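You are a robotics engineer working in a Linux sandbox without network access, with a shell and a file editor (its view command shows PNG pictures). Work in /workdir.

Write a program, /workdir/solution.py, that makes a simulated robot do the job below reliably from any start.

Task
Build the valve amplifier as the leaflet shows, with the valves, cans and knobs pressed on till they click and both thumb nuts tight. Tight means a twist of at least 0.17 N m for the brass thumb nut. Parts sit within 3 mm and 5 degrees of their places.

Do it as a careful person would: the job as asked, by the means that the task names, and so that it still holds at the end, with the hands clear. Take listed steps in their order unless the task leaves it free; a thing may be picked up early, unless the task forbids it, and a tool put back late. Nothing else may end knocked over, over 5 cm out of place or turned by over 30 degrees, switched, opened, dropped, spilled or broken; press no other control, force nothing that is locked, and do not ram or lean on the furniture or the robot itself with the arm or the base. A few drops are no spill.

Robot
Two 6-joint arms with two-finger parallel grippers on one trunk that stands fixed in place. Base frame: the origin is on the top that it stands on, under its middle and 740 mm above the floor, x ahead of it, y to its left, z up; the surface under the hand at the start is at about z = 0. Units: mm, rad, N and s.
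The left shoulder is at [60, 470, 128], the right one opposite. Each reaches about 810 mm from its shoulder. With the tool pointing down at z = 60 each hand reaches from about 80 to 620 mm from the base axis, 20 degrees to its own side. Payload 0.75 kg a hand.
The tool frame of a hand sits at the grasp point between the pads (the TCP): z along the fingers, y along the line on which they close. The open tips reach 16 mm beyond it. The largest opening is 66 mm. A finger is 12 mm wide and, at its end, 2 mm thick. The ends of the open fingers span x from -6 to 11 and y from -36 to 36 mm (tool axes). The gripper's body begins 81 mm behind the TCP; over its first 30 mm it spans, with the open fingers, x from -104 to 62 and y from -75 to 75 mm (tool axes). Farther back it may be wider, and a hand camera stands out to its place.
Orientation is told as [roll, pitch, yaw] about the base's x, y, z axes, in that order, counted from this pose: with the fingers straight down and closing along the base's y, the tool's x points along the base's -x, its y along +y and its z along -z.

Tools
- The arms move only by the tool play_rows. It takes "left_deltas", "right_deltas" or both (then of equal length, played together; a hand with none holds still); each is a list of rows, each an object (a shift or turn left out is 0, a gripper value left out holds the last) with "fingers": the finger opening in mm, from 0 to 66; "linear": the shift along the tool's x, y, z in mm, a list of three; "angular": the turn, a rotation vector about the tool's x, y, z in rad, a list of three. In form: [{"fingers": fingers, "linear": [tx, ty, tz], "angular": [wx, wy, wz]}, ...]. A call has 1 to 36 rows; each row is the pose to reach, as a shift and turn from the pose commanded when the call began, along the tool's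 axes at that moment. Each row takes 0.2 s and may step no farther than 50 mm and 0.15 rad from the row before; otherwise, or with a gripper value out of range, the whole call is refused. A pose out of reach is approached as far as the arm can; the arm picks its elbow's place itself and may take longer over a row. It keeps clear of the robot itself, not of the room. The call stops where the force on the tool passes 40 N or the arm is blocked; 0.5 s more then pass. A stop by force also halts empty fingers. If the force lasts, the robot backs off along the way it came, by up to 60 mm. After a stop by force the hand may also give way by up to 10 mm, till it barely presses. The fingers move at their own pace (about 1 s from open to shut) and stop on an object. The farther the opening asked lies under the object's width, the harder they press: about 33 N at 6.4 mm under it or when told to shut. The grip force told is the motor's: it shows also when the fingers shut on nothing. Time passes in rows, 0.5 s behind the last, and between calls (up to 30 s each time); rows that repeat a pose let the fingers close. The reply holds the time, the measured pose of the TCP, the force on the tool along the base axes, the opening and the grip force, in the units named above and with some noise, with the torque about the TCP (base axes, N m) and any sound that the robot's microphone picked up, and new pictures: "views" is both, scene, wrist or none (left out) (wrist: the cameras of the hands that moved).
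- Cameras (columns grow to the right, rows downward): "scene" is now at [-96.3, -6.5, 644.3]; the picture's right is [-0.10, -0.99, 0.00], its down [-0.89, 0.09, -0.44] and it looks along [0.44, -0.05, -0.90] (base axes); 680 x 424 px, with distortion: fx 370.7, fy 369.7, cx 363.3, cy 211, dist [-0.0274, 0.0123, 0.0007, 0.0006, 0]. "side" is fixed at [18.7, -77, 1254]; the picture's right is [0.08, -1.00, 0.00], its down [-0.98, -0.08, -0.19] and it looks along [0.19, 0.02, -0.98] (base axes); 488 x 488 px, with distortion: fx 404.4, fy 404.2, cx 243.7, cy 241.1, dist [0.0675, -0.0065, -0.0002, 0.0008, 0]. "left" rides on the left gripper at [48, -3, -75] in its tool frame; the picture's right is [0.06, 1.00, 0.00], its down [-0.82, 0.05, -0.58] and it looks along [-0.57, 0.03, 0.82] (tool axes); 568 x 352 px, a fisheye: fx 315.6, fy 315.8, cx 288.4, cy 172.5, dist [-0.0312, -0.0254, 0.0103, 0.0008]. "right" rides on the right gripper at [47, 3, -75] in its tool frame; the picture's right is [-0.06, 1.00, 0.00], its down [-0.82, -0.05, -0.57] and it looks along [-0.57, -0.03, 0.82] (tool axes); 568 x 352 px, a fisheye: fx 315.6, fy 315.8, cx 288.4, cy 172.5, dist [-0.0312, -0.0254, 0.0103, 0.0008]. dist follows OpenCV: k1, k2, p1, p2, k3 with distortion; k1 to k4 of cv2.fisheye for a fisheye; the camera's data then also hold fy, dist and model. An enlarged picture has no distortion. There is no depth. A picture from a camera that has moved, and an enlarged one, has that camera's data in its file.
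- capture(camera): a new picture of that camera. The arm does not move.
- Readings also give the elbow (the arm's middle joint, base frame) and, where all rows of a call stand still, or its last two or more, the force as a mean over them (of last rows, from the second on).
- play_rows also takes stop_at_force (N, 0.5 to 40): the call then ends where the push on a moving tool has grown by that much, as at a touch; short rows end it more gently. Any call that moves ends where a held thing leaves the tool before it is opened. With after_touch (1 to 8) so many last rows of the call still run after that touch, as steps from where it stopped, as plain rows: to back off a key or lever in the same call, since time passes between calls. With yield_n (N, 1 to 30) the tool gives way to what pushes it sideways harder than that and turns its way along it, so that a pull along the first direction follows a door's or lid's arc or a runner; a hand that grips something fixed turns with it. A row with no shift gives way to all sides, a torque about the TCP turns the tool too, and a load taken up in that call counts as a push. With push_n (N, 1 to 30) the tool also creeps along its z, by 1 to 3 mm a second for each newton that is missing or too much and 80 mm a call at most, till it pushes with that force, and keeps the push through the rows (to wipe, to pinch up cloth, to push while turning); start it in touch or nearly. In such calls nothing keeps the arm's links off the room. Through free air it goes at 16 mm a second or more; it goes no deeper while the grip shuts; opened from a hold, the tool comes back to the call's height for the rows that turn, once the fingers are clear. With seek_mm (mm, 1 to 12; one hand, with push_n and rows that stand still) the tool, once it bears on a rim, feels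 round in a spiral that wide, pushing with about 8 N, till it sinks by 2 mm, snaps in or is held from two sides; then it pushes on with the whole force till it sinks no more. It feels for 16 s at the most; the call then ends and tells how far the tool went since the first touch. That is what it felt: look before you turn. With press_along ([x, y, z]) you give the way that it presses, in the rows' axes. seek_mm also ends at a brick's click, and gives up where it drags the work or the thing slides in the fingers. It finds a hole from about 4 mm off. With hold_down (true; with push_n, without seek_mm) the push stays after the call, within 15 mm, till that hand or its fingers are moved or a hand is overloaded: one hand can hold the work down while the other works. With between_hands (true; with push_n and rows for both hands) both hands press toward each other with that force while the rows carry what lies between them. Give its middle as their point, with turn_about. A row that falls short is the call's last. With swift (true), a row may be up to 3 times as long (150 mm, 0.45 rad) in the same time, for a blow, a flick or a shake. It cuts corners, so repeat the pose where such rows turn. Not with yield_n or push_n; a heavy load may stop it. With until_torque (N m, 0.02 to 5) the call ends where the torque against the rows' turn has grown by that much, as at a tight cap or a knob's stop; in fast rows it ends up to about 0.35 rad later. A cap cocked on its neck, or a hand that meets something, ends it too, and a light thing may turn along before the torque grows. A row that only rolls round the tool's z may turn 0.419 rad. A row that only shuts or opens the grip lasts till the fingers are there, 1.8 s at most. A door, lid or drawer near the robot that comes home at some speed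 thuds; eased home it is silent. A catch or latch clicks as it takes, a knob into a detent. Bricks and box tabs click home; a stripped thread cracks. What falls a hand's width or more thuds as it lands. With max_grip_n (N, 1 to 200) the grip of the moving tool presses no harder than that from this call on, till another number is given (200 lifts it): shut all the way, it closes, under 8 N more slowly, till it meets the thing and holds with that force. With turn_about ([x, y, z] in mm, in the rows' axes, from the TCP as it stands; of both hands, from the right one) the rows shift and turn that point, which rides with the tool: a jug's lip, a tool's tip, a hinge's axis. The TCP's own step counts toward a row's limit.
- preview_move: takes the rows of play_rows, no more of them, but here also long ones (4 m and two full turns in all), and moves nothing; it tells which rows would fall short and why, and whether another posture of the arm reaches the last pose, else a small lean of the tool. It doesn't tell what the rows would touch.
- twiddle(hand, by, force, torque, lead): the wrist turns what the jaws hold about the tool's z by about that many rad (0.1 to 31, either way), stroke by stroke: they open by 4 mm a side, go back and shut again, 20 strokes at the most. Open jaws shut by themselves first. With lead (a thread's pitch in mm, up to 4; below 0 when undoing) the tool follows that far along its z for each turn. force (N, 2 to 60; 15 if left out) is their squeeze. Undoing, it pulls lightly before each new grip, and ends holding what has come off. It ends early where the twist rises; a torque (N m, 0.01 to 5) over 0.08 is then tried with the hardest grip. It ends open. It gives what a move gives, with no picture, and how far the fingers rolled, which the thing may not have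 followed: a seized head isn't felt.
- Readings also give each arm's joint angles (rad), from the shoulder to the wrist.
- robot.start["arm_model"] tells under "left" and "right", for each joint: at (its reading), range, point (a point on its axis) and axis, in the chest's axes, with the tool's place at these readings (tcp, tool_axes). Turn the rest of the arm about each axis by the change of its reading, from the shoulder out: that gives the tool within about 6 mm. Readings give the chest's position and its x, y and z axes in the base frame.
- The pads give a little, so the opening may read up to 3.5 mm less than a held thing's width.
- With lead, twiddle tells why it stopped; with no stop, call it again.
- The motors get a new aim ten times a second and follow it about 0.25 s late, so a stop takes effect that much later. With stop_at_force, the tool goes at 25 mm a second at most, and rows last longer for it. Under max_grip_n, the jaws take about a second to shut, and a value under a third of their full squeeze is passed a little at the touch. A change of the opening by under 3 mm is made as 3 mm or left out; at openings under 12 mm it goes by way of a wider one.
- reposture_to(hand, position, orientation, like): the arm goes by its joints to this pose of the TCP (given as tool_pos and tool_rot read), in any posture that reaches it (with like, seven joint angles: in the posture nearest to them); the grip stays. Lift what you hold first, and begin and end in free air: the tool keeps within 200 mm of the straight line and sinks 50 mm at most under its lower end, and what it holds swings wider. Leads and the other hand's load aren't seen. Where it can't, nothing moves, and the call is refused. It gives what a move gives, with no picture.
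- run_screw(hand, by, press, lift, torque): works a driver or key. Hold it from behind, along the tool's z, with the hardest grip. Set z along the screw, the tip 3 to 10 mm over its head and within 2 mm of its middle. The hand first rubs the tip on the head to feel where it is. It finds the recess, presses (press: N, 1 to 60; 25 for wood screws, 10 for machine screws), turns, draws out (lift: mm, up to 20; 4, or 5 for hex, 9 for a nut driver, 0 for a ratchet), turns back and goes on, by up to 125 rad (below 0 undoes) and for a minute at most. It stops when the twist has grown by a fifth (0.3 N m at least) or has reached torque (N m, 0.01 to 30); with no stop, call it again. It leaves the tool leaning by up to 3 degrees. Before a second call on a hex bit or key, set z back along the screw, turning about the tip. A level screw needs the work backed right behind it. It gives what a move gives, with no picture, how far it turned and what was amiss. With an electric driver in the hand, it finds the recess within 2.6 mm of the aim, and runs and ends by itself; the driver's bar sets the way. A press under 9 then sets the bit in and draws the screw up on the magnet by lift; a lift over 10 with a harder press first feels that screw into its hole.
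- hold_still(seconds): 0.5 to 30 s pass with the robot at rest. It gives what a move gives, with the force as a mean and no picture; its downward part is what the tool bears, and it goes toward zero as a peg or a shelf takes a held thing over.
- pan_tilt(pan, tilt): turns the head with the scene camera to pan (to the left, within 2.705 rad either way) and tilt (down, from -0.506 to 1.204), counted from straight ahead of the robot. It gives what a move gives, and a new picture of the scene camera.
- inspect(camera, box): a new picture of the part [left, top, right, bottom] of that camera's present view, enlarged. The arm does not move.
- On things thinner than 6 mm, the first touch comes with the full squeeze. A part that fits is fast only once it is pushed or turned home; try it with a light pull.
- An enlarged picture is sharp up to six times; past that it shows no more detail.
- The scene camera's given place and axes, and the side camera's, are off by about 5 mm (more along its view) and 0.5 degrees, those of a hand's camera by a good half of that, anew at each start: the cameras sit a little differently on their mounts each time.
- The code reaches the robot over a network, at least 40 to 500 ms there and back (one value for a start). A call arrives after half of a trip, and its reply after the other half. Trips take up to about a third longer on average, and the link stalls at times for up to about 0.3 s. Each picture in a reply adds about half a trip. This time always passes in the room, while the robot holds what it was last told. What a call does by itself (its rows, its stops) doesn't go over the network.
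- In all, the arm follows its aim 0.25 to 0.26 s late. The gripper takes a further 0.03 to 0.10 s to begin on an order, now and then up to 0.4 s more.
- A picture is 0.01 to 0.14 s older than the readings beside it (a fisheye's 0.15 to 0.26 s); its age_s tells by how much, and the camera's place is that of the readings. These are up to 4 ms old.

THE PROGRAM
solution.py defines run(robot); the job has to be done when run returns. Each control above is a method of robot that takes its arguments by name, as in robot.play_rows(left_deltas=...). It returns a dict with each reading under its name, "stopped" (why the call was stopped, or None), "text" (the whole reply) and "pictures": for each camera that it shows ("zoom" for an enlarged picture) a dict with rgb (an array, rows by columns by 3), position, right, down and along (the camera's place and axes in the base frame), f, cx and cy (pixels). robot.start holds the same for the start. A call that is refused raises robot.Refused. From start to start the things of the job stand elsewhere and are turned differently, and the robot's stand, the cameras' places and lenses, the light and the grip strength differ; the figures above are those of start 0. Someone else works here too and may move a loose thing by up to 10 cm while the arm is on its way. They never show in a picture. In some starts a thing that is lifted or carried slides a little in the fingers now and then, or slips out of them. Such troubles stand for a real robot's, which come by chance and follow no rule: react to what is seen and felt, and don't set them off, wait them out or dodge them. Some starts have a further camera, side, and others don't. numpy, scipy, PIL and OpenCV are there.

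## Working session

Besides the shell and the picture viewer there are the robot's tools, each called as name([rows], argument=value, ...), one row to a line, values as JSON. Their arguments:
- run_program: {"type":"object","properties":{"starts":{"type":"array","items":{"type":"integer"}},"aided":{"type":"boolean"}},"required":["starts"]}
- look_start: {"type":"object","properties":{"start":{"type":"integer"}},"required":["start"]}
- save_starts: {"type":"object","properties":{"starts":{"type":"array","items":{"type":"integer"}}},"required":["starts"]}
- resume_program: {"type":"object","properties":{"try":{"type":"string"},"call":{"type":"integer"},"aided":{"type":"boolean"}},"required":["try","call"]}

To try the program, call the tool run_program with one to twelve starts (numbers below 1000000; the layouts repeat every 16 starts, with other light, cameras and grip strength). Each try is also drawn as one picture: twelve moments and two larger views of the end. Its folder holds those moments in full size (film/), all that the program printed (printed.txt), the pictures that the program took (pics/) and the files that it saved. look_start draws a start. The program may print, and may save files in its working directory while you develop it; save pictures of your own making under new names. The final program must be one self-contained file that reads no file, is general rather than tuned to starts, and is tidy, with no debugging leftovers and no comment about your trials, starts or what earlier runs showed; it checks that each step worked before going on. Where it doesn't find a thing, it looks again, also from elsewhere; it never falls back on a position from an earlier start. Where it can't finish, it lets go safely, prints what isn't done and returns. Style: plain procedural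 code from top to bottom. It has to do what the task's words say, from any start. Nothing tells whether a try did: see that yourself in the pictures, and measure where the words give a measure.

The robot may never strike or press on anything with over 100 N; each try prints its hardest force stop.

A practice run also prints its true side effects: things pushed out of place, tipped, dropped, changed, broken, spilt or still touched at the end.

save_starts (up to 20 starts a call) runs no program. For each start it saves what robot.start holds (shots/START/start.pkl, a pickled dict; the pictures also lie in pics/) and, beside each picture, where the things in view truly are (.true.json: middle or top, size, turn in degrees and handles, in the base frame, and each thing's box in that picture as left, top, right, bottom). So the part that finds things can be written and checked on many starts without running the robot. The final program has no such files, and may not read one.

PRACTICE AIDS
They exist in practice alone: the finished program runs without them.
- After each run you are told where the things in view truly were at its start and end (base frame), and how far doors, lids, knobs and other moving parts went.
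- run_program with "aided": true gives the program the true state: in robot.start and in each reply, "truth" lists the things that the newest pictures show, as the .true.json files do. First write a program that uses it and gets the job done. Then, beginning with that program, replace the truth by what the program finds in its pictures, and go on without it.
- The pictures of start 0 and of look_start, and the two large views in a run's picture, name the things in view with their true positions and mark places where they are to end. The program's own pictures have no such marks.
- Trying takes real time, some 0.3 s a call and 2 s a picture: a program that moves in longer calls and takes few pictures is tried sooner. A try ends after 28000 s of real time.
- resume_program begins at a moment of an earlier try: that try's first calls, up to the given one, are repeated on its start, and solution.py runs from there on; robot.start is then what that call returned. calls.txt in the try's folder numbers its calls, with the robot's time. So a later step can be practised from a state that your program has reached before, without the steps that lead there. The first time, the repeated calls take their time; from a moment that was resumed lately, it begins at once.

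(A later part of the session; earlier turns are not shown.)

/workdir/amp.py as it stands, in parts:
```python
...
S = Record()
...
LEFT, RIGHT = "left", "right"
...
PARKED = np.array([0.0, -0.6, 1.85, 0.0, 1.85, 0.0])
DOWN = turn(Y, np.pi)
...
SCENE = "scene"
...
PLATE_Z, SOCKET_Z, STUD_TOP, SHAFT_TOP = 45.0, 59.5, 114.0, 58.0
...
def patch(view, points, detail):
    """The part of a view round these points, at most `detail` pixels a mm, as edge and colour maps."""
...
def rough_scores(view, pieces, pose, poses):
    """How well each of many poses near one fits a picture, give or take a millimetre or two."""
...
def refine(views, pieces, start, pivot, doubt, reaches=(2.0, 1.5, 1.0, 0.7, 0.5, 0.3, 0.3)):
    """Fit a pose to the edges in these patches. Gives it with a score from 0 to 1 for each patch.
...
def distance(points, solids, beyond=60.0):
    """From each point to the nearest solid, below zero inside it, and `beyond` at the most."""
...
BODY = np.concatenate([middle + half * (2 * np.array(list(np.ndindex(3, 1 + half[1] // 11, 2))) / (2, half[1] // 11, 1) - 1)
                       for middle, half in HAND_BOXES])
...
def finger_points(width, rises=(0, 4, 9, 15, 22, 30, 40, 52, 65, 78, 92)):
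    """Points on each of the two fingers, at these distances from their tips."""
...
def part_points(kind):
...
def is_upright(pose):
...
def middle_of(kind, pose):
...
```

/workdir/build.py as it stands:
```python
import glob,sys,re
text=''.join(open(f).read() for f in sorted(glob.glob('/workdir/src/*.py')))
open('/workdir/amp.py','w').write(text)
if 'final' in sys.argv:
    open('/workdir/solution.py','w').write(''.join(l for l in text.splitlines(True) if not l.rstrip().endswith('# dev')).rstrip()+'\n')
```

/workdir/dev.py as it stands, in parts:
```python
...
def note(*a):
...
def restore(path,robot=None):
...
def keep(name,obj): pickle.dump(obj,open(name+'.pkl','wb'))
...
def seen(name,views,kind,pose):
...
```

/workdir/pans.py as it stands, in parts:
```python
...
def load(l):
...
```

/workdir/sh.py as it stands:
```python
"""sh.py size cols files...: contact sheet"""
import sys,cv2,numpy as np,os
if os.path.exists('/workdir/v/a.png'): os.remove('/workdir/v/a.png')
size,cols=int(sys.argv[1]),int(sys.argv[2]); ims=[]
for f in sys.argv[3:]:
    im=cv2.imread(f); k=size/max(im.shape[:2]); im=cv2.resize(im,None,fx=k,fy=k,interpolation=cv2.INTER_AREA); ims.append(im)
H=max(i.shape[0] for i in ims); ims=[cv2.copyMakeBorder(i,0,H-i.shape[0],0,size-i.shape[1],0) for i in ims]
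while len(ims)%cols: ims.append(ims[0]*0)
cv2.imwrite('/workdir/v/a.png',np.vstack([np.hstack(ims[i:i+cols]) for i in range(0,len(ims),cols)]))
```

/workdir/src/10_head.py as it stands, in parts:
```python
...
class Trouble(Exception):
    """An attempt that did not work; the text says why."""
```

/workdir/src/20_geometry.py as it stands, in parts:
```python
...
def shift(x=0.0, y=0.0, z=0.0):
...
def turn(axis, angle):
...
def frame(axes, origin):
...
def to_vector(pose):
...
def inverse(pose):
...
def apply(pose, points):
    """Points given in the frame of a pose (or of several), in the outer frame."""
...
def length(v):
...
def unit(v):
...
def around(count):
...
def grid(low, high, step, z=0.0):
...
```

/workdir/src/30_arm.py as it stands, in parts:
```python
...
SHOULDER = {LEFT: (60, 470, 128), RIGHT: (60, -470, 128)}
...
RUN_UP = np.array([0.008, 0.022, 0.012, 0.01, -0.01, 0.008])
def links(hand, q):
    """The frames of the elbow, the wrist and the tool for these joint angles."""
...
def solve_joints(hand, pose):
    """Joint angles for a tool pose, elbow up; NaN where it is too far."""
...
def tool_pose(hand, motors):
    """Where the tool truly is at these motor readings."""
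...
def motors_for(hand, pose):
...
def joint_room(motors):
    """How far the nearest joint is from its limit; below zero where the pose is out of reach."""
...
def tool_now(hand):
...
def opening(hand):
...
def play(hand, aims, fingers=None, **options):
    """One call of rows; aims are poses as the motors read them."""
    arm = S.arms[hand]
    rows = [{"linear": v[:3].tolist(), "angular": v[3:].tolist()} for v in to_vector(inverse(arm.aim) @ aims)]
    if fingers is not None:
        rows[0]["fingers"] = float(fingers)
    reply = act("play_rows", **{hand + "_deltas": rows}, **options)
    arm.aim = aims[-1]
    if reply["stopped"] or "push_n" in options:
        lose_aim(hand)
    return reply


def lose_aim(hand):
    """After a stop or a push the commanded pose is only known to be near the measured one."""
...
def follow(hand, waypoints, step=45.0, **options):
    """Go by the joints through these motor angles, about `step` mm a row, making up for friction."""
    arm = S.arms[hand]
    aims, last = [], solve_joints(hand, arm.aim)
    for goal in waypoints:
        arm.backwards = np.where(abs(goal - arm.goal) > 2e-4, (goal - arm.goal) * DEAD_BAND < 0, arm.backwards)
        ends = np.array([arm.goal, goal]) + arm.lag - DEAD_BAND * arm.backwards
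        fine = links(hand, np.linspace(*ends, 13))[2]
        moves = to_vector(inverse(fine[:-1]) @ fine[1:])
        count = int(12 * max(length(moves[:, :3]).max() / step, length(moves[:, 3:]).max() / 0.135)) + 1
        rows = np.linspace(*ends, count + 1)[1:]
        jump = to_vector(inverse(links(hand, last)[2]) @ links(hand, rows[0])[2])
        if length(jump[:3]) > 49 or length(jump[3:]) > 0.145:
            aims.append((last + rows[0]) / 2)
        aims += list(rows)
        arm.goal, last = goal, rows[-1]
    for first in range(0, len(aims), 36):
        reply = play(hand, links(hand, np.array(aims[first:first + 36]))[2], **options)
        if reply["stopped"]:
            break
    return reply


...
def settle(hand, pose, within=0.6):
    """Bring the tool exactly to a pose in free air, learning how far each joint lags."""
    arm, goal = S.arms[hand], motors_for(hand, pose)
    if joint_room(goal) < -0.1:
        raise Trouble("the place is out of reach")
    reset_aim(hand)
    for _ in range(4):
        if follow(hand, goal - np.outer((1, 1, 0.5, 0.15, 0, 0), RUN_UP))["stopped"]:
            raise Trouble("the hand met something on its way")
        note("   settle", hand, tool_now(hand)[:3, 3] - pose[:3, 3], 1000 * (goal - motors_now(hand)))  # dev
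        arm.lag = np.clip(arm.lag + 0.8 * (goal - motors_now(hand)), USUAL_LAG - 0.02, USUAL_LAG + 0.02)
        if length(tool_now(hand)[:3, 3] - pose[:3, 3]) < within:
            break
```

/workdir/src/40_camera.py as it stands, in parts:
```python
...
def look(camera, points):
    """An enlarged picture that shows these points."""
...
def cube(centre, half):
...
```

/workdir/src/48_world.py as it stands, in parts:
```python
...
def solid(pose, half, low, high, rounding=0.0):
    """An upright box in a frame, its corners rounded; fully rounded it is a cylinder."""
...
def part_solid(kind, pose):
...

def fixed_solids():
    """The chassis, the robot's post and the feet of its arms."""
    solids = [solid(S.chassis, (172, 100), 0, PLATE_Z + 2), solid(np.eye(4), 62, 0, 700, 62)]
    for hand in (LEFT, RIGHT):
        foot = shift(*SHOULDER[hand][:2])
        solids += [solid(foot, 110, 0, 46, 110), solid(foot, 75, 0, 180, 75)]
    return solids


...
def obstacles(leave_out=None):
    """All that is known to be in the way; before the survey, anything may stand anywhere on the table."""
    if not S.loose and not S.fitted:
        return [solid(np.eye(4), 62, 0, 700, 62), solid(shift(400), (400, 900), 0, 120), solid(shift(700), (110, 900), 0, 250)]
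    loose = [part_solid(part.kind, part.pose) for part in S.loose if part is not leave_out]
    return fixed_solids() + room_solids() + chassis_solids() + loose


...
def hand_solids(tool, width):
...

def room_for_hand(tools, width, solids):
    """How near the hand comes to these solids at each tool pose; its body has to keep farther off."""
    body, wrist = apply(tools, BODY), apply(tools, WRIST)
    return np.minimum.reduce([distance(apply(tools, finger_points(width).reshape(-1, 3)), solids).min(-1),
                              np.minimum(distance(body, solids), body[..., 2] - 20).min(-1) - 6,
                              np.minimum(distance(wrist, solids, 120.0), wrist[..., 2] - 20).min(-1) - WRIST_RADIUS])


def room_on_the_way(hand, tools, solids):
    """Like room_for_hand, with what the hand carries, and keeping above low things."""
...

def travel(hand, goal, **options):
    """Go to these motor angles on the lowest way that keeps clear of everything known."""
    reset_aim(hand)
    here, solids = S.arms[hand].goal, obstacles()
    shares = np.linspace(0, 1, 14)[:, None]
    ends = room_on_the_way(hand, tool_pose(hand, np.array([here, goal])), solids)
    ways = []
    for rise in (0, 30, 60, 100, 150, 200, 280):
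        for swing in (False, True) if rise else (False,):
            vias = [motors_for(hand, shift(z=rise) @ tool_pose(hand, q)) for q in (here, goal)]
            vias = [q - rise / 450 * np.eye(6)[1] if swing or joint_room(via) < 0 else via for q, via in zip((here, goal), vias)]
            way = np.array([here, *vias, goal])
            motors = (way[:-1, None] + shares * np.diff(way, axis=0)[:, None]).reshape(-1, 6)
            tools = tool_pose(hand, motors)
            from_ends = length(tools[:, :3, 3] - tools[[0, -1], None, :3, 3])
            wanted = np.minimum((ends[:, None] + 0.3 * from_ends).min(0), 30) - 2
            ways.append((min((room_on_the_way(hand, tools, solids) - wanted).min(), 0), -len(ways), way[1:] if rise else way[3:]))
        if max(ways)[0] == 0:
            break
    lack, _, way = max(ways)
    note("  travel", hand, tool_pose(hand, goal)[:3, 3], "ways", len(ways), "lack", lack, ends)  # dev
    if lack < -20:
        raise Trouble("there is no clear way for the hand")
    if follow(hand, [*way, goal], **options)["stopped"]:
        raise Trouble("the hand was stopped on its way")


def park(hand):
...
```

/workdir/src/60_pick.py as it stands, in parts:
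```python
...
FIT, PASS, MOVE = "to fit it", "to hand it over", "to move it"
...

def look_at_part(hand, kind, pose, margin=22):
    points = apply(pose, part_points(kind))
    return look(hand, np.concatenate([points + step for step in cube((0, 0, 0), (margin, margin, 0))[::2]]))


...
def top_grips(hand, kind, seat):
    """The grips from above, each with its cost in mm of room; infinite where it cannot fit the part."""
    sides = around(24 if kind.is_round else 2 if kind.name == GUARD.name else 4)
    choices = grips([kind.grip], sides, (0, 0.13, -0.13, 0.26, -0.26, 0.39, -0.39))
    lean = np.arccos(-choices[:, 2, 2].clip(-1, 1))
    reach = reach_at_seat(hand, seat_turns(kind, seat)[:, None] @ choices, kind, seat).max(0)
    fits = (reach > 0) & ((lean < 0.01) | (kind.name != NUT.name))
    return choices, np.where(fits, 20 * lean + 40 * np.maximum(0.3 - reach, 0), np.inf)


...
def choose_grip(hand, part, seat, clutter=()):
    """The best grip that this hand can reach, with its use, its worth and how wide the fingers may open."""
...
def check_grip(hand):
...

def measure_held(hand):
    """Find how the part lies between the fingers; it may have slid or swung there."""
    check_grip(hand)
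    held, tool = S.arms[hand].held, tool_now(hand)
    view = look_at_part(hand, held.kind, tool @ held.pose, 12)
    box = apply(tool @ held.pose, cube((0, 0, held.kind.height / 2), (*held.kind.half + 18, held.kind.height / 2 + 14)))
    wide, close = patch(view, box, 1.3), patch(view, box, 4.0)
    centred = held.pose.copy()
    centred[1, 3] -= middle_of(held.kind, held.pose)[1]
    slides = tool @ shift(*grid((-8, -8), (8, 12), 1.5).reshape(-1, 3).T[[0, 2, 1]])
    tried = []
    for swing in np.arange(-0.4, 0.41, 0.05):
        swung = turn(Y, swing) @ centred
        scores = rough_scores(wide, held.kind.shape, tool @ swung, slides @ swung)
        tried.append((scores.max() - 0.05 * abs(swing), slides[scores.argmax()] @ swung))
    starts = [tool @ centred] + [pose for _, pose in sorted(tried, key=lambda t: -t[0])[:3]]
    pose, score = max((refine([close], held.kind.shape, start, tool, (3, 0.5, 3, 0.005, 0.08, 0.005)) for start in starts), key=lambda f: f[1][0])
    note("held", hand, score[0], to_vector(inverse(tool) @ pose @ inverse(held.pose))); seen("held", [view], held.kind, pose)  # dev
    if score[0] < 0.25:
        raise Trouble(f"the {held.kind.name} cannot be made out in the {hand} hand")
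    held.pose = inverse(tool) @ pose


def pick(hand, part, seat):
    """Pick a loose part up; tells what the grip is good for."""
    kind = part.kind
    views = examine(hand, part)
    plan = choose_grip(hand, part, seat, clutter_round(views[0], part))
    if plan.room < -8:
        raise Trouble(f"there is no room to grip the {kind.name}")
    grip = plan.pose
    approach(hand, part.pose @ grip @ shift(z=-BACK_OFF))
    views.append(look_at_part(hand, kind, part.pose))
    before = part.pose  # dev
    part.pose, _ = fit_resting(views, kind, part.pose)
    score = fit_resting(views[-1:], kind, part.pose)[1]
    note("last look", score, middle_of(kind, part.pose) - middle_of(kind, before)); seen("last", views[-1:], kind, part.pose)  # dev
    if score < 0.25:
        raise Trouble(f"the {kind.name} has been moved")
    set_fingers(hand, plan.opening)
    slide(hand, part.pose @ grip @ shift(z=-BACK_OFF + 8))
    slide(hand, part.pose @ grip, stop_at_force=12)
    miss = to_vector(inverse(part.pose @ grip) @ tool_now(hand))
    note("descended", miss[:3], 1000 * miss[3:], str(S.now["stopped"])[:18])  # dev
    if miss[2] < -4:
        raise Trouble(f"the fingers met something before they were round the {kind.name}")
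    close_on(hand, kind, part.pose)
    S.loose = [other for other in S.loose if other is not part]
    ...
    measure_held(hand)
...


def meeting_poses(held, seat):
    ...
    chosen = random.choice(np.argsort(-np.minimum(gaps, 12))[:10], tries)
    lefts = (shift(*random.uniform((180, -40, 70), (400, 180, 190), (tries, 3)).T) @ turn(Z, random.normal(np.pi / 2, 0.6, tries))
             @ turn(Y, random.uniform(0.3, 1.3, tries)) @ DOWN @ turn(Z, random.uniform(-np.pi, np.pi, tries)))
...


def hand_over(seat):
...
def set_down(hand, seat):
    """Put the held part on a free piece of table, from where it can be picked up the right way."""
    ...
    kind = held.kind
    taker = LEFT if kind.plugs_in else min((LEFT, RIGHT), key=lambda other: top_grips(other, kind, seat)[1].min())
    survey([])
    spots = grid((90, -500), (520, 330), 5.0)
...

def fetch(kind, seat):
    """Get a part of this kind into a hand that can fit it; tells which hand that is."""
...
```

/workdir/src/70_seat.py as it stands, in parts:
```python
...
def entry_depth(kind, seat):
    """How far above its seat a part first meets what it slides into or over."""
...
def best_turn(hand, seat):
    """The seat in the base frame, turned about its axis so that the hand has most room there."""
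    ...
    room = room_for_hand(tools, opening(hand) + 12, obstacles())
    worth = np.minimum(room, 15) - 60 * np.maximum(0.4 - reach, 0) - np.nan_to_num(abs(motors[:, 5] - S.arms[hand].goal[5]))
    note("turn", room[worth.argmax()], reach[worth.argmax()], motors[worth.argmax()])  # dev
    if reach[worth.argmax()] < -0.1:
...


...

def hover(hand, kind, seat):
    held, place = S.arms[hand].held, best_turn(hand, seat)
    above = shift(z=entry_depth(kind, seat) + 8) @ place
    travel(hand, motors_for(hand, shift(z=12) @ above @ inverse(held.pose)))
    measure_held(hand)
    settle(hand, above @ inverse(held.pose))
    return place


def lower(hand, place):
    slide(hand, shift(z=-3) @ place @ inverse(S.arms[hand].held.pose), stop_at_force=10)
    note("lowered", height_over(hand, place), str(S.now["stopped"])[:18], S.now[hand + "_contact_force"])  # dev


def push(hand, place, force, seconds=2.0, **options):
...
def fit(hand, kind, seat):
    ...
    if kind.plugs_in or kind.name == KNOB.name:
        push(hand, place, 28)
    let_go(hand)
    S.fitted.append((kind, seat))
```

View /workdir/v/a.png

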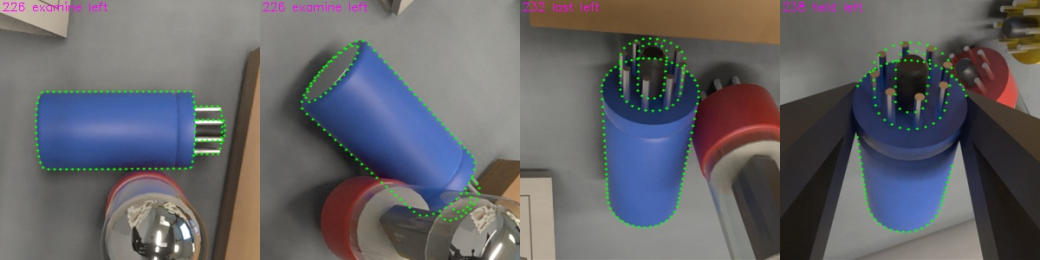

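```bash
cd /workdir/runs/012_start2 && grep "^246" acts.txt | cut -c100-900; grep "settle" log.txt | tail -4; cd ../..; python3 sh.py 520 2 $(ls runs/012_start2/film/* | tail -2); ls runs/012_start2/film/ | tail -4; python3 - <<'E'
import pickle,sys
sys.path.insert(0,'/workdir')
import numpy as np
st=pickle.load(open('/workdir/shots/0/start.pkl','rb'))
print([ (j['range']) for j in st['arm_model']['right']['joints']] if 'joints' in st['arm_model']['right'] else str(st['arm_model']['right'])[:900])
E
```

```text
] w=65.6 g=0.0 stop=None right hand out of reach, approached as far as the arm can: row 21 (row 21: the arm would meet the robot's body; short by 39.0 mm and 0.105 rad)
[247 507s]    settle right [-135.97  -16.65  163.17] [-374.12  249.83  -71.94  557.47 -283.03  -22.33]
[248 509s]    settle right [-127.87  -10.89  159.02] [-349.47  234.37  -54.92  536.38 -258.    -11.18]
[249 511s]    settle right [-126.1   -10.8   159.51] [-344.09  237.16  -58.36  539.77 -249.05  -12.23]
[250 513s]    settle right [-126.58  -11.69  159.12] [-345.98  238.57  -59.78  535.92 -252.78  -12.05]
08_344s.png
09_384s.png
10_460s.png
11_513s.png
{'at': [0.62605, -0.20316, 0.0, 1.37846, -0.0014, 1.97536, 0.62413], 'range': [[-3.05433, 3.05433], [-1.81514, 1.22173], [0.0, 0.0], [0.03491, 3.10669], [-3.05433, 3.05433], [-1.8326, 2.19911], [-3.05433, 3.05433]], 'point': [[60.0, -470.0, -48.0], [60.0, -470.0, 0.0], [60.0, -470.0, 0.0], [58.2, -471.3, 305.9], [207.8, -363.2, 382.9], [282.6, -309.1, 421.5], [281.9, -309.8, 316.7]], 'axis': [[0.0, 0.0, 1.0], [-0.5859, 0.8104, 0.0], [0.0, 0.0, 0.0], [-0.5859, 0.8104, 0.0], [0.7478, 0.5407, 0.3853], [-0.5855, 0.8107, -0.0012], [-0.0066, -0.0063, -1.0]], 'slides': [False, False, False, False, False, False, False], 'tcp': [281.3, -310.4, 221.7], 'tool_axes':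 [[-1.0, -0.0005, 0.0058], [-0.0006, 1.0, -0.0063], [-0.0058, -0.0063, -1.0]]}
```

View /workdir/v/a.png

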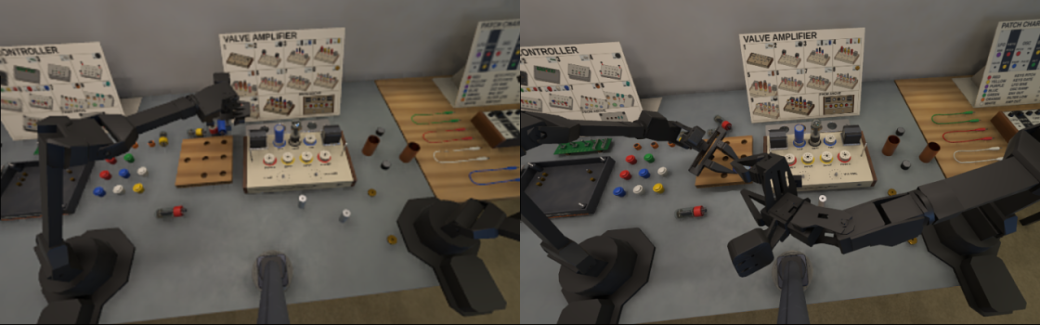

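```bash
cd /workdir && cat > solution.py <<'E'
import sys; sys.path.insert(0,'/workdir')
from dev import *; from amp import *
def run(robot):
    restore('/workdir/runs/010_start2/s0.pkl',robot)
    rng=np.random.default_rng(0); out=[]
    while len(out)<90:
        h=(LEFT,RIGHT)[len(out)%2]; sg=1 if h==LEFT else -1
        az=sg*rng.uniform(-0.9,1.3); z=rng.uniform(20,260)
        R=turn(Z,rng.uniform(-3.14,3.14))@turn(Y,rng.uniform(0,0.9)*(rng.random()<.6))@DOWN@turn(Z,rng.uniform(-3.14,3.14))
        r=np.linspace(330,30,26); T=shift(r*np.cos(az),r*np.sin(az),z)@R; q=solve_joints(h,T)
        if joint_room(q).min()<0 or abs(np.diff(q,axis=0)).max()>.3: continue
        q0=solve_joints(h,S.arms[h].aim); T=np.concatenate([links(h,np.linspace(q0,q[0],11)[1:])[2],T])
        rows=[{"linear":v[:3].tolist(),"angular":v[3:].tolist()} for v in to_vector(inverse(S.arms[h].aim)@T)]
        try: t=robot.preview_move(**{h+'_deltas':rows})['text']
        except robot.Refused as e: t='REF '+str(e)
        out.append((h,T,t))
    keep('prev',out)
E
echo
```

```text
(no output)
```

resume_program(try="010_start2", call=62)

```text
start 2: the program ran to its end; ended at 143 s after 90 calls; force stops 0; side effects: none; picture: runs/013_start2/film.png
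truly, at the start (base frame, mm): amplifier chassis middle [329.0, -108.0, 57.0], turned -92.0 degrees; valve guard middle [478.0, -100.0, 19.0], turned -90.0 degrees; output transformer middle [484.0, -315.0, 25.0], turned 56.0 degrees; valve shield middle [315.0, -485.0, 33.0], turned 23.0 degrees; guard spacer middle [124.0, -214.0, 26.0], turned -19.0 degrees; output transformer middle [544.0, -443.0, 25.0], turned -120.0 degrees; valve shield middle [356.0, -365.0, 33.0], turned 2.0 degrees; guard spacer middle [180.0, -102.0, 26.0], turned -26.0 degrees; rectifier valve middle [328.0, 325.0, 16.0], turned 164.0 degrees; capacitor can middle [105.0, 128.0, 15.0], turned 137.0 degrees; capacitor can middle [506.0, 143.0, 15.0], turned 98.0 degrees; input valve middle [495.0, 234.0, 15.0], turned 172.0 degrees; input valve middle [475.0, 351.0, 15.0], turned 102.0 degrees; power valve middle [497.0, 172.0, 45.0], turned -10.0 degrees; power valve middle [191.0, 280.0, 15.0], turned 92.0 degrees; brass thumb nut middle [51.0, -332.0, 7.0], turned 162.0 degrees
truly, at the end (base frame, mm): amplifier chassis middle [329.0, -108.0, 57.0], turned -92.0 degrees; valve guard middle [478.0, -100.0, 19.0], turned -90.0 degrees; output transformer middle [484.0, -315.0, 25.0], turned 56.0 degrees; valve shield middle [315.0, -485.0, 33.0], turned 23.0 degrees; guard spacer middle [124.0, -214.0, 26.0], turned -19.0 degrees; output transformer middle [544.0, -443.0, 25.0], turned -120.0 degrees; valve shield middle [356.0, -365.0, 33.0], turned 2.0 degrees; guard spacer middle [180.0, -102.0, 26.0], turned -26.0 degrees; rectifier valve middle [328.0, 325.0, 16.0], turned 164.0 degrees; capacitor can middle [105.0, 128.0, 15.0], turned 137.0 degrees; capacitor can middle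 [506.0, 143.0, 15.0], turned 98.0 degrees; input valve middle [495.0, 234.0, 15.0], turned 172.0 degrees; input valve middle [475.0, 351.0, 15.0], turned 102.0 degrees; power valve middle [497.0, 172.0, 45.0], turned -10.0 degrees; power valve middle [191.0, 280.0, 15.0], turned 92.0 degrees; brass thumb nut middle [51.0, -332.0, 7.0], turned 162.0 degrees
```

```bash
cd /workdir && python3 - <<'E'
import pickle
o=pickle.load(open('runs/013_start2/prev.pkl','rb'))
for h,T,t in o[:3]: print(t[:520]); print('--')
E
```

```text
left hand would fall short: row 36 (row 36: the arm would meet the robot's body; short by 10.0 mm and 0.0 rad; no clear posture reaches the last pose from here)
--
right hand would fall short: row 10, 11, 12, 13, 14, 15, 16, 17, 18, 19, 20, 21, 22, 23, 24, 25, 26, 27, 28, 29, 30, 31, 32, 33, 34, 35, 36 (row 10: joint 6 at its end (1 is at the shoulder); short by 8.0 mm and 0.768 rad; no clear posture reaches the last pose from here; it does with the tool turned by [0.262, 0.07, 0.0] rad about the base axes)
--
left hand would fall short: row 32, 33, 34, 35, 36 (row 32: the arm would meet the robot's body; short by 8.0 mm and 0.0 rad; no clear posture reaches the last pose from here)
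--
```

```bash
cd /workdir && cat > t5.py <<'E'
from dev import *; from amp import *
o=pickle.load(open('runs/013_start2/prev.pkl','rb')); rows=[]
for h,T,t in o:
    m=re.search(r"row (\d+): the arm would meet the robot's body; short by ([\d.]+) mm",t)
    if not m: 
        continue
    i=int(m[1])-1
    if i<11: continue
    P=shift(*(unit(T[i-1][:3,3]-T[i][:3,3])*float(m[2])))@T[i]
    el,wr,_=links(h,solve_joints(h,P))
    sets={'fing':apply(P,finger_points(66).reshape(-1,3)),'body':apply(P,BODY),'wrist':apply(P,[(0,0,z) for z in(-120,-160,-200)]),'fore':np.linspace(el[:3,3],wr[:3,3],12)}
    d={k:length(v[:,:2]).min() for k,v in sets.items()}; d['wrist']-=35; d['fore']-=30
    k=min(d,key=d.get); p=sets[k][length(sets[k][:,:2]).argmin()]
    rows.append((k,d[k],*p))
for k in ('fing','body','wrist','fore'):
    print(k,' '.join('%d(%d,%d,%d)'%r[1:] for r in sorted([r for r in rows if r[0]==k],key=lambda r:r[4])))
E
python3 t5.py
```

```text
fing 36(26,-24,84) 28(27,-7,123) 17(13,-11,140) 21(21,3,141) 14(-4,-13,159) 16(11,12,165) 27(27,1,166) 4(-3,-3,176) 0(0,0,178) 2(-2,-1,188) 4(2,2,205) 5(0,5,219) 4(3,2,236) 1(0,1,262) 34(30,-17,282)
body 16(12,-10,101) 13(5,-11,120) 34(18,29,127) 22(3,22,128) 18(8,-16,140) 4(0,4,150) 17(7,-16,152) 18(18,2,160) 2(0,2,163) 10(9,-5,180) 7(3,6,195) 7(1,-7,199) 6(0,-6,205) 1(0,-1,206) 7(0,-7,210) 7(-7,-3,213) 3(-3,-1,214) 22(22,0,229) 11(11,2,235) 31(-13,-29,250) 4(-3,2,255) 16(0,-16,256) 3(-3,-1,261) 4(3,2,266) 8(3,-7,278) 10(10,-3,287) 1(0,1,295) 12(11,-5,325)
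wrist 5(35,19,204) 16(27,-43,219) 3(34,-16,232) 10(18,40,240) 5(29,-28,245) 4(25,29,248) -6(26,9,310) -11(6,-22,326) 6(37,-16,364) -18(4,15,367) -1(32,10,405)
fore -7(22,5,280) 3(33,-4,325)
```

```bash
cd /workdir && head -3 runs/012_start2/acts.txt | cut -c1-300; cat > t6.py <<'E'
from dev import *; from amp import *
restore('runs/011_start2/s4.pkl')
print(S.arms[RIGHT].goal, S.arms[RIGHT].offsets)
T=frame(np.eye(3),[221.19,59.37,167.43]); z=unit(np.array([.51,.55,-.66]))
for r in around(6):
    x=unit(np.cross([0,0,1],z)); R=frame(np.c_[x,np.cross(z,x),z],T[:3,3])@turn(Z,r); q=motors_for(RIGHT,R); print(q)
print(links(RIGHT,np.linspace(PARKED,q,8))[2][:,:3,3])
E
python3 t6.py
```

```text
219 reposture_to {'hand': 'right'} t=434.2 p=[390.5, -65.2, 117.9] F=[-3.1, -3.3, -0.5] w=40.6 g=0.0 stop=None 
220 play_rows {'right_deltas': 29} t=439.5 p=[181.5, -434.1, 439.9] F=[0.5, 0.3, 3.3] w=40.6 g=0.1 stop=None right hand out of reach, approached as far as the arm can: row 19 (row 19: the arm can't take that pose from this posture; short by 32.0 mm and 0.105 rad)
221 play_rows {'left_deltas': 16, 'fingers': 66.0} t=443.9 p=[506.5, 152.1, 123.1] F=[-5.1, 3.1, -1.3] w=65.9 g=0.0 stop=None 
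[ 0.89  0.61  0.93 -0.01  1.59 -0.66] [ 0.01 -0.01  0.01  0.   -0.03 -0.  ]
[ 1.42  0.3   1.61 -0.8   0.68  2.69]
[ 1.42  0.3   1.61 -0.8   0.68 -2.55]
[ 1.42  0.3   1.61 -0.8   0.68 -1.5 ]
[ 1.42  0.3   1.61 -0.8   0.68 -0.46]
[ 1.42  0.3   1.61 -0.8   0.68  0.59]
[ 1.42  0.3   1.61 -0.8   0.68  1.64]
[[ 233.13 -470.    304.45]
 [ 291.92 -445.22  292.9 ]
 [ 343.91 -396.76  279.63]
 [ 380.87 -325.33  264.42]
 [ 394.12 -234.83  246.58]
 [ 375.88 -132.84  225.01]
 [ 321.    -30.57  198.44]
 [ 228.66   58.2   165.71]]
```

```bash
cd /workdir && grep -E "^(8[6-9]|11[2-4]|16[3-8]|21[5-8]) " runs/011_start2/acts.txt | sed 's/right joints allow[^]]*]//; s/.press_along[^]]*]//' | cut -c1-150
```

```text
86 play_rows {'right_deltas': 6} t=157.0 p=[393.6, 4.4, 105.4] F=[0.7, 0.6, -2.2] w=45.8 g=28.7 stop=None 
87 play_rows {'right_deltas': 3, 'stop_at_force': 10} t=159.0 p=[394.8, 5.8, 85.4] F=[1.3, 0.5, 1.4] w=45.8 g=29.2 stop=None 
88 play_rows {'right_deltas': 1, 'fingers': 57.8} t=160.7 p=[394.6, 5.8, 84.9] F=[2.8, 3.7, 1.2] w=57.6 g=0.0 stop=None 
89 play_rows {'right_deltas': 5} t=162.6 p=[398.3, -7.8, 123.8] F=[0.3, 0.5, -3.0] w=57.6 g=0.2 stop=None 
112 play_rows {'right_deltas': 3, 'stop_at_force': 10} t=203.4 p=[387.3, -232.3, 88.4] F=[-1.0, 0.7, 0.1] w=45.8 g=29.1 stop=stopped in row 3 (right h
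113 play_rows {'right_deltas': 1, 'fingers': 57.8} t=205.1 p=[387.6, -232.1, 88.3] F=[1.4, -0.3, 0.6] w=57.6 g=0.0 stop=None 
114 play_rows {'right_deltas': 5} t=207.0 p=[386.8, -232.4, 138.1] F=[0.8, -0.2, -2.6] w=57.6 g=0.1 stop=None 
163 play_rows {'right_deltas': 4, 'stop_at_force': 10} t=313.2 p=[392.2, -114.6, 134.0] F=[-0.2, -0.8, 3.0] w=29.4 g=29.1 stop=stopped in row 4 (right
164 play_rows {'right_deltas': 10, 'push_n': 28, } t=316.1 p=[391.4, -114.1, 131.9] F=[-6.8, -5.8, 30.7] w=29.4 g=29.1 stop=None  | heard: snap
165 play_rows {'right_deltas': 1, 'fingers': 41.4} t=317.3 p=[391.9, -114.1, 108.9] F=[0.8, 0.4, 1.4] w=41.3 g=0.0 stop=None 
166 play_rows {'right_deltas': 5} t=319.2 p=[391.3, -114.6, 148.2] F=[0.6, 0.6, -2.6] w=41.3 g=0.1 stop=None 
167 reposture_to {'hand': 'right'} t=321.5 p=[391.0, -114.0, 146.5] F=[1.1, 1.1, 2.2] w=41.3 g=0.0 stop=None 
168 play_rows {'right_deltas': 15} t=325.4 p=[228.7, -469.6, 306.5] F=[2.9, 0.1, 1.2] w=41.3 g=0.0 stop=None 
215 play_rows {'right_deltas': 3, 'stop_at_force': 10} t=426.7 p=[393.2, -63.8, 108.7] F=[-0.4, -1.2, 3.2] w=28.5 g=29.2 stop=stopped in row 3 (right 
216 play_rows {'right_deltas': 10, 'push_n': 28, } t=429.6 p=[393.1, -62.7, 103.0] F=[-5.4, -5.1, 24.8] w=28.8 g=28.8 stop=None  | heard: snap
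217 play_rows {'right_deltas': 1, 'fingers': 40.8} t=430.9 p=[393.0, -62.8, 80.8] F=[0.6, 0.4, 1.8] w=40.6 g=0.1 stop=None 
218 play_rows {'right_deltas': 5} t=432.7 p=[391.3, -65.5, 118.7] F=[0.4, 0.1, -2.5] w=40.6 g=0.0 stop=None 
```

```bash
cd /workdir && python3 - <<'E'
import re
p='src/30_arm.py'; s=open(p).read()
s=s.replace('''    """One call of rows; aims are poses as the motors read them."""''','''    """One call of rows; aims are poses as the motors read them. Tells whether all were played."""''')
s=s.replace('''    arm.aim = aims[-1]
    if reply["stopped"] or "push_n" in options:
        lose_aim(hand)
    return reply
''','''    arm.aim = aims[-1]
    played = not reply["stopped"] and "out of reach" not in reply["text"]
    if not played or "push_n" in options:
        lose_aim(hand)
    return played
''')
s=s.replace('''    for first in range(0, len(aims), 36):
        reply = play(hand, links(hand, np.array(aims[first:first + 36]))[2], **options)
        if reply["stopped"]:
            break
    return reply
''','''    poses = links(hand, np.array(aims))[2]
    return all(play(hand, poses[first:first + 36], **options) for first in range(0, len(poses), 36))
''')
s=s.replace('''        if follow(hand, goal - np.outer((1, 1, 0.5, 0.15, 0, 0), RUN_UP))["stopped"]:''','''        if not follow(hand, goal - np.outer((1, 1, 0.5, 0.15, 0, 0), RUN_UP)):''')
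open(p,'w').write(s)

p='src/48_world.py'; s=open(p).read()
a=s.index("    for rise in (0, 30"); b=s.index("        if max(ways)[0] == 0")
s=s[:a]+'''    for level in (0, 100, 140, 180, 220, 260, 310, 360):
        for swing in (False, True) if level else (False,):
            way = np.array([here, raised(hand, here, level, swing), raised(hand, goal, level, swing), goal])
            motors = (way[:-1, None] + shares * np.diff(way, axis=0)[:, None]).reshape(-1, 6)
            tools = tool_pose(hand, motors)
            from_ends = length(tools[:, :3, 3] - tools[[0, -1], None, :3, 3])
            wanted = np.minimum((ends[:, None] + 0.3 * from_ends).min(0), 30) - 2
            ways.append((min((room_on_the_way(hand, tools, solids) - wanted).min(), 0), -len(ways), way[1:]))
'''+s[b:]
s=s.replace('''def travel(hand''','''def raised(hand, motors, level, swing):
    """These motor angles with the tool brought up to a level: straight up, or by swinging the shoulder."""
    tool = tool_pose(hand, motors)
    rise = max(level - tool[2, 3], 0)
    straight = motors_for(hand, shift(z=rise) @ tool)
    if not swing and joint_room(straight) > 0:
        return straight
    wrist = links(hand, motors)[1][:3, 3] - SHOULDER[hand]
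    return motors - min(rise / length(wrist), max(np.arctan2(length(wrist[:2]), wrist[2]) - 0.4, 0)) * np.eye(6)[1]


def travel(hand''')
s=s.replace('''    if follow(hand, [*way, goal], **options)["stopped"]:''','''    if not follow(hand, [*way, goal], **options):''')
s=s.replace("    here, solids = S.arms[hand].goal, obstacles()\n","    here, solids = S.arms[hand].goal, obstacles() + other_hand(hand)\n")
s=s.replace('''def room_for_hand(''','''def other_hand(hand):
    other = RIGHT if hand == LEFT else LEFT
    held, tool = S.arms[other].held, tool_now(other)
    return hand_solids(tool, opening(other)) + ([part_solid(held.kind, tool @ held.pose)] if held else [])


def room_for_hand(''')
s=s.replace('''    solids = [solid(S.chassis, (172, 100), 0, PLATE_Z + 2), solid(np.eye(4), 62, 0, 700, 62)]''','''    solids = [solid(S.chassis, (172, 100), 0, PLATE_Z + 2), *post_solids()]''')
s=s.replace("return [solid(np.eye(4), 62, 0, 700, 62), solid(shift(400)","return [*post_solids(), solid(shift(400)")
s=s.replace('''def fixed_solids():''','''def post_solids():
    return [solid(np.eye(4), 58, 0, 50, 58), solid(shift(-10), 42, 0, 700, 42)]


def fixed_solids():''')
open(p,'w').write(s)

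p='src/60_pick.py'; s=open(p).read()
s=s.replace('''    lean = np.arccos(-choices[:, 2, 2].clip(-1, 1))
    reach =''','''    if seat is None:
        return choices, np.full(len(choices), np.inf)
    lean = np.arccos(-choices[:, 2, 2].clip(-1, 1))
    reach =''')
s=s.replace('''    taker = LEFT if kind.plugs_in else min((LEFT, RIGHT), key=lambda other: top_grips(other, kind, seat)[1].min())
''','''    taker = LEFT if kind.plugs_in else min((RIGHT, LEFT), key=lambda other: top_grips(other, kind, seat)[1].min())
''')
a=s.index("def fetch")
s=s[:a]+'''def best_plan(parts, seat):
    """Which of these parts to take, with which hand and how."""
    plans = [(choose_grip(hand, part, seat), part) for part in parts for hand in (LEFT, RIGHT)]
    plan, part = max(plans, key=lambda p: p[0].worth + 20 * p[1].score)
    if plan.worth == -np.inf:
        raise Trouble(f"the {part.kind.name} is out of reach")
    return plan, part


def standing_in_the_way(plan, part):
    """The standing parts that the hand would knock over on this grip."""
    return [other for other in S.loose if other is not part and is_upright(other.pose) and other.kind.height > 40
            and room_for_hand(part.pose @ plan.pose, plan.opening, [part_solid(other.kind, other.pose)]) < 1]


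def fetch(kind, seat):
    """Get a part of this kind into a hand that can fit it; tells which hand that is."""
    for _ in range(5):
        parts = [part for part in S.loose if part.kind.name == kind.name]
        if not parts:
            raise Trouble(f"no {kind.name} was found")
        (plan, part), bound_for = best_plan(parts, seat), seat
        if standing_in_the_way(plan, part):
            (plan, part), bound_for = best_plan(standing_in_the_way(plan, part), None), None
        park(RIGHT if plan.hand == LEFT else LEFT)
        use = pick(plan.hand, part, bound_for)
        if use == FIT:
            return plan.hand
        if use == PASS:
            hand_over(seat)
            return RIGHT
        set_down(plan.hand, bound_for)
    raise Trouble(f"no good grip on the {kind.name} was had")


'''
s=s.replace("(180, -40, 70), (400, 180, 190)","(240, -40, 70), (420, 180, 190)")
open(p,'w').write(s)

p='src/70_seat.py'; s=open(p).read()
s=s.replace('''        push(hand, place, 28)
    let_go''','''        push(hand, place, 28)
    if not S.arms[hand].aim_known:
        push(hand, place, 1.5)
    let_go''')
open(p,'w').write(s)
E
python3 build.py; python3 mkres.py 011_start2 s4 4 14
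```

```text
call 218
```

resume_program(try="011_start2", call=218)

```text
start 2: the program ran to its end; ended at 726 s after 131 calls; force stops 0; side effects: amp power0 is still touched; picture: runs/014_start2/film.png
truly, at the start (base frame, mm): amplifier chassis middle [329.0, -108.0, 57.0], turned -92.0 degrees; valve guard middle [478.0, -100.0, 19.0], turned -90.0 degrees; output transformer middle [484.0, -315.0, 25.0], turned 56.0 degrees; valve shield middle [315.0, -485.0, 33.0], turned 23.0 degrees; guard spacer middle [124.0, -214.0, 26.0], turned -19.0 degrees; output transformer middle [544.0, -443.0, 25.0], turned -120.0 degrees; valve shield middle [356.0, -365.0, 33.0], turned 2.0 degrees; guard spacer middle [180.0, -102.0, 26.0], turned -26.0 degrees; rectifier valve middle [328.0, 325.0, 16.0], turned 164.0 degrees; capacitor can middle [105.0, 128.0, 15.0], turned 137.0 degrees; capacitor can middle [506.0, 143.0, 15.0], turned 98.0 degrees; input valve middle [495.0, 234.0, 15.0], turned 172.0 degrees; input valve middle [475.0, 351.0, 15.0], turned 102.0 degrees; power valve middle [497.0, 172.0, 45.0], turned -10.0 degrees; power valve middle [191.0, 280.0, 15.0], turned 92.0 degrees; brass thumb nut middle [51.0, -332.0, 7.0], turned 162.0 degrees
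truly, at the end (base frame, mm): amplifier chassis middle [329.0, -108.0, 57.0], turned -92.0 degrees; valve guard middle [478.0, -100.0, 19.0], turned -90.0 degrees; output transformer middle [387.0, -229.0, 70.0], turned 88.0 degrees; valve shield middle [315.0, -485.0, 33.0], turned 23.0 degrees; guard spacer middle [124.0, -214.0, 26.0], turned -19.0 degrees; output transformer middle [394.0, 11.0, 70.0], turned -92.0 degrees; valve shield middle [356.0, -365.0, 33.0], turned 2.0 degrees; guard spacer middle [180.0, -102.0, 26.0], turned -26.0 degrees; rectifier valve middle [391.0, -109.0, 96.0], turned 11.0 degrees; capacitor can middle [392.0, -57.0, 82.0], turned 1.0 degrees; capacitor can middle [389.0, -161.0, 82.0], turned -92.0 degrees; input valve middle [495.0, 234.0, 15.0], turned 172.0 degrees; input valve middle [475.0, 351.0, 15.0], turned 102.0 degrees; power valve middle [326.0, -21.0, 123.0], turned -127.0 degrees; power valve middle [191.0, 280.0, 15.0], turned 92.0 degrees; brass thumb nut middle [51.0, -332.0, 7.0], turned 162.0 degrees
174.95046138763428
```

```bash
cd /workdir/runs/014_start2 && grep -v "settle\|travel\|snapshot\|  grip\|turn\|closed\|last look\|descen\|reached\|meeting\|held\|examined" log.txt | cut -c1-170 | tail -60; grep "heard\|out of reach" acts.txt | sed 's/.press_along[^]]*]//; s/play_rows//; s/p=.*stop=//' | cut -c1-230
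```

```text
[218 433s] ===== 4 capacitor can
[248 485s] survey []
[248 485s] set down left for left [180.  150.   15.5] 63.06 [-0.58 -0.   -0.82]
[287 582s] right sees 0.44 [-1.04  1.2   1.65 -0.01 -0.    0.  ]
[302 616s] lowered [ 0.44 -0.76  1.48] stopped in row 4 ( [0.0, 0.1, 5.2]
[303 618s] pushed 28 {} [ 0.04 -4.87 -4.08] None [-6.6, -4.2, 24.4] 28.50
[304 621s] pushed 1.50 {} [ 0.14 -3.36 -4.32] None [-2.9, -2.2, 5.0] 28.50
[306 626s] ===== 5 power valve
[339 704s] right sees 0.35 [ 0.56 -0.4   1.27  0.02 -0.03 -0.  ]
[349 726s] Traceback (most recent call last):
  File "solution.py", line 8, in run
                                                                                                    ~~~^^^^^^^^^^^^^^^^
  File "/workdir/amp.py", line 1469, in fit
    place = hover(hand, kind, seat)
  File "/workdir/amp.py", line 1453, in hover
    ~~~~~~^^^^^^^^^^^^^^^^^^^^^^^^^^^^^^^^^^
    raise Trouble("the place is out of reach")
amp.Trouble: the place is out of reach

303  {'right_deltas': 10, 'push_n': 28, } t=618.3 None heard: snap
```

```bash
cd /workdir/runs/014_start2 && grep -v "settle\|snapshot" log.txt | cut -c1-190 | sed -n '/right sees 0.35/,$p' | head -12; grep -E "^30[2-6]" acts.txt | sed 's/.press_along[^]]*]//' | cut -c1-140;  python3 ../../sh.py 260 4 $(ls seen/*jpg | tail -8)
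```

```text
[339 704s] right sees 0.35 [ 0.56 -0.4   1.27  0.02 -0.03 -0.  ]
[342 711s] reached [-1.62  1.76 -0.06] [-0.09 -4.17 -8.65] None
[343 713s] closed right 28.20 [ 1.04 -0.17 76.06  0.    0.    0.53]
[345 716s]   travel left [231.02 469.05 302.72] ways 1 lack 0 [24.88 54.  ]
[347 719s] held right 0.43 [ 0.54  0.29  0.5   0.   -0.    0.  ]
[347 719s] turn 24.15 0.46 [ 1.04  0.63  0.99 -0.    1.56 -2.43]
[347 719s]   travel right [322.84 -21.49 156.06] ways 11 lack 0 [45.46 20.  ]
[349 726s] held right 0.34 [-6.42 -0.16 10.04  0.    0.29 -0.  ]
[349 726s] Traceback (most recent call last):
  File "solution.py", line 8, in run
    hand=next((h for h in (LEFT,RIGHT) if S.arms[h].held),None) or fetch(kind,seat); snap(f'h{i}'); fit(hand,kind,seat); snap(f's{i+1}')
                                                                                                    ~~~^^^^^^^^^^^^^^^^
302 play_rows {'right_deltas': 4, 'stop_at_force': 10} t=615.5 p=[389.3, -166.9, 106.6] F=[0.0, 0.1, 5.2] w=28.5 g=28.9 stop=stopped in row 
303 play_rows {'right_deltas': 10, 'push_n': 28, } t=618.3 p=[389.9, -165.4, 100.6] F=[-6.6, -4.2, 24.4] w=28.5 g=28.7 stop=None heard: snap
304 play_rows {'right_deltas': 10, 'push_n': 1.5, } t=621.2 p=[390.0, -165.6, 100.6] F=[-2.9, -2.2, 5.0] w=28.5 g=28.8 stop=None 
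305 play_rows {'right_deltas': 1, 'fingers': 40.5} t=623.7 p=[390.0, -165.7, 100.5] F=[1.1, 1.2, 0.0] w=40.3 g=0.0 stop=None 
306 play_rows {'right_deltas': 5} t=625.6 p=[389.4, -167.7, 141.4] F=[0.5, 1.0, -1.4] w=40.3 g=0.1 stop=None 
```

View /workdir/v/a.png

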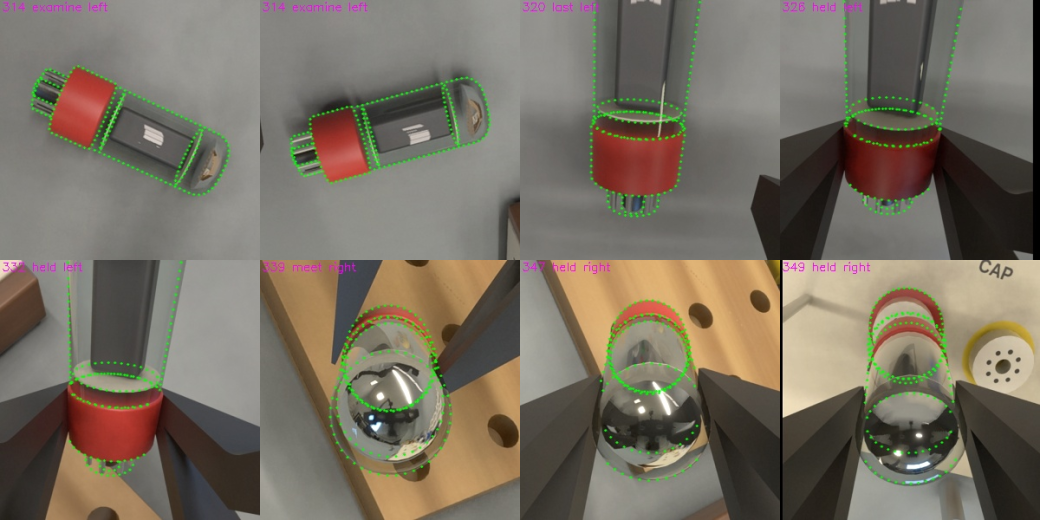

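```bash
cd /workdir && python3 - <<'E'
p='src/60_pick.py'; s=open(p).read()
a=s.index("def measure_held"); b=s.index("def pick(")
s=s[:a]+'''def measure_held(hand, also=()):
    """Find how the part lies between the fingers, where it may have slid or swung; `also` names further cameras."""
    check_grip(hand)
    held, tool = S.arms[hand].held, tool_now(hand)
    kind = held.kind
    views = [look_at_part(camera, kind, tool @ held.pose, 14) for camera in (hand, *also)]
    box = apply(tool @ held.pose, cube((0, 0, kind.height / 2), (*kind.half + 18, kind.height / 2 + 14)))
    wide, close = ([patch(view, box, detail) for view in views] for detail in (1.3, 4.0))
    centred = shift(y=-middle_of(kind, held.pose)[1]) @ held.pose
    slides = tool @ shift(*grid((-9, -9), (9, 15), 1.5).reshape(-1, 3).T[[0, 2, 1]])
    tried = []
    for swing in np.arange(-0.4, 0.41, 0.05):
        swung = turn(Y, swing) @ centred
        scores = sum(rough_scores(view, kind.shape, tool @ swung, slides @ swung) for view in wide)
        tried.append((scores.max(), slides[scores.argmax()] @ swung))
    starts = [tool @ centred] + [pose for _, pose in sorted(tried, key=lambda t: -t[0])[:3]]
    fits = [refine(close, kind.shape, start, tool, (3, 0.5, 3, 0.005, 0.08, 0.005)) for start in starts]
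    pose, scores = fits[np.argmax([scores.sum() * (1 if index else 1.15) for index, (_, scores) in enumerate(fits)])]
    note("held", hand, scores, to_vector(inverse(tool) @ pose @ inverse(held.pose)), [round(float(f[1].mean()), 2) for f in fits]); seen("held", views, kind, pose)  # dev
    if scores.max() < 0.25:
        raise Trouble(f"the {kind.name} cannot be made out in the {hand} hand")
    held.pose = inverse(tool) @ pose


'''+s[b:]
s=s.replace("def look_at_part(hand, kind, pose, margin=22):","def look_at_part(camera, kind, pose, margin=22):").replace("    return look(hand, np.concatenate([points + step","    return look(camera, np.concatenate([points + step")
open(p,'w').write(s)
p='src/70_seat.py'; s=open(p).read()
s=s.replace('''    worth = np.minimum(room, 15) - 60 * np.maximum(0.4 - reach, 0) - np.nan_to_num(abs(motors[:, 5] - S.arms[hand].goal[5]))
''','''    middle = middle_of(held.kind, places[0])
    sight = apply(inverse(tools), middle + np.arange(25, 220, 8.0)[:, None] * unit(S.scene_pose[:3, 3] - middle))
    in_view = distance(sight, hand_solids(np.eye(4), opening(hand)), 15.0).min(-1)
    worth = (np.minimum(room, 12) + 0.3 * in_view - 60 * np.maximum(0.4 - reach, 0)
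             - np.nan_to_num(abs(motors[:, 5] - S.arms[hand].goal[5])))
''').replace('note("turn", room[worth.argmax()],','note("turn", room[worth.argmax()], in_view[worth.argmax()],')
a=s.index("def hover"); b=s.index("def lower")
s=s[:a]+'''def hover(hand, kind, seat):
    """Bring the held part just over its seat; gives the pose that it is to have there."""
    held, lift = S.arms[hand].held, entry_depth(kind, seat) + 8
    for _ in range(3):
        place, before = best_turn(hand, seat), held.pose
        travel(hand, motors_for(hand, shift(z=lift + 12) @ place @ inverse(held.pose)))
        measure_held(hand, [SCENE])
        if length(apply(held.pose, part_points(kind)) - apply(before, part_points(kind))).max() < 4:
            settle(hand, shift(z=lift) @ place @ inverse(held.pose))
            return place
    raise Trouble(f"the {kind.name} keeps sliding in the fingers")


'''+s[b:]
open(p,'w').write(s)
E
python3 build.py; python3 mkres.py 014_start2 h5 5 14
```

```text
call 347
```

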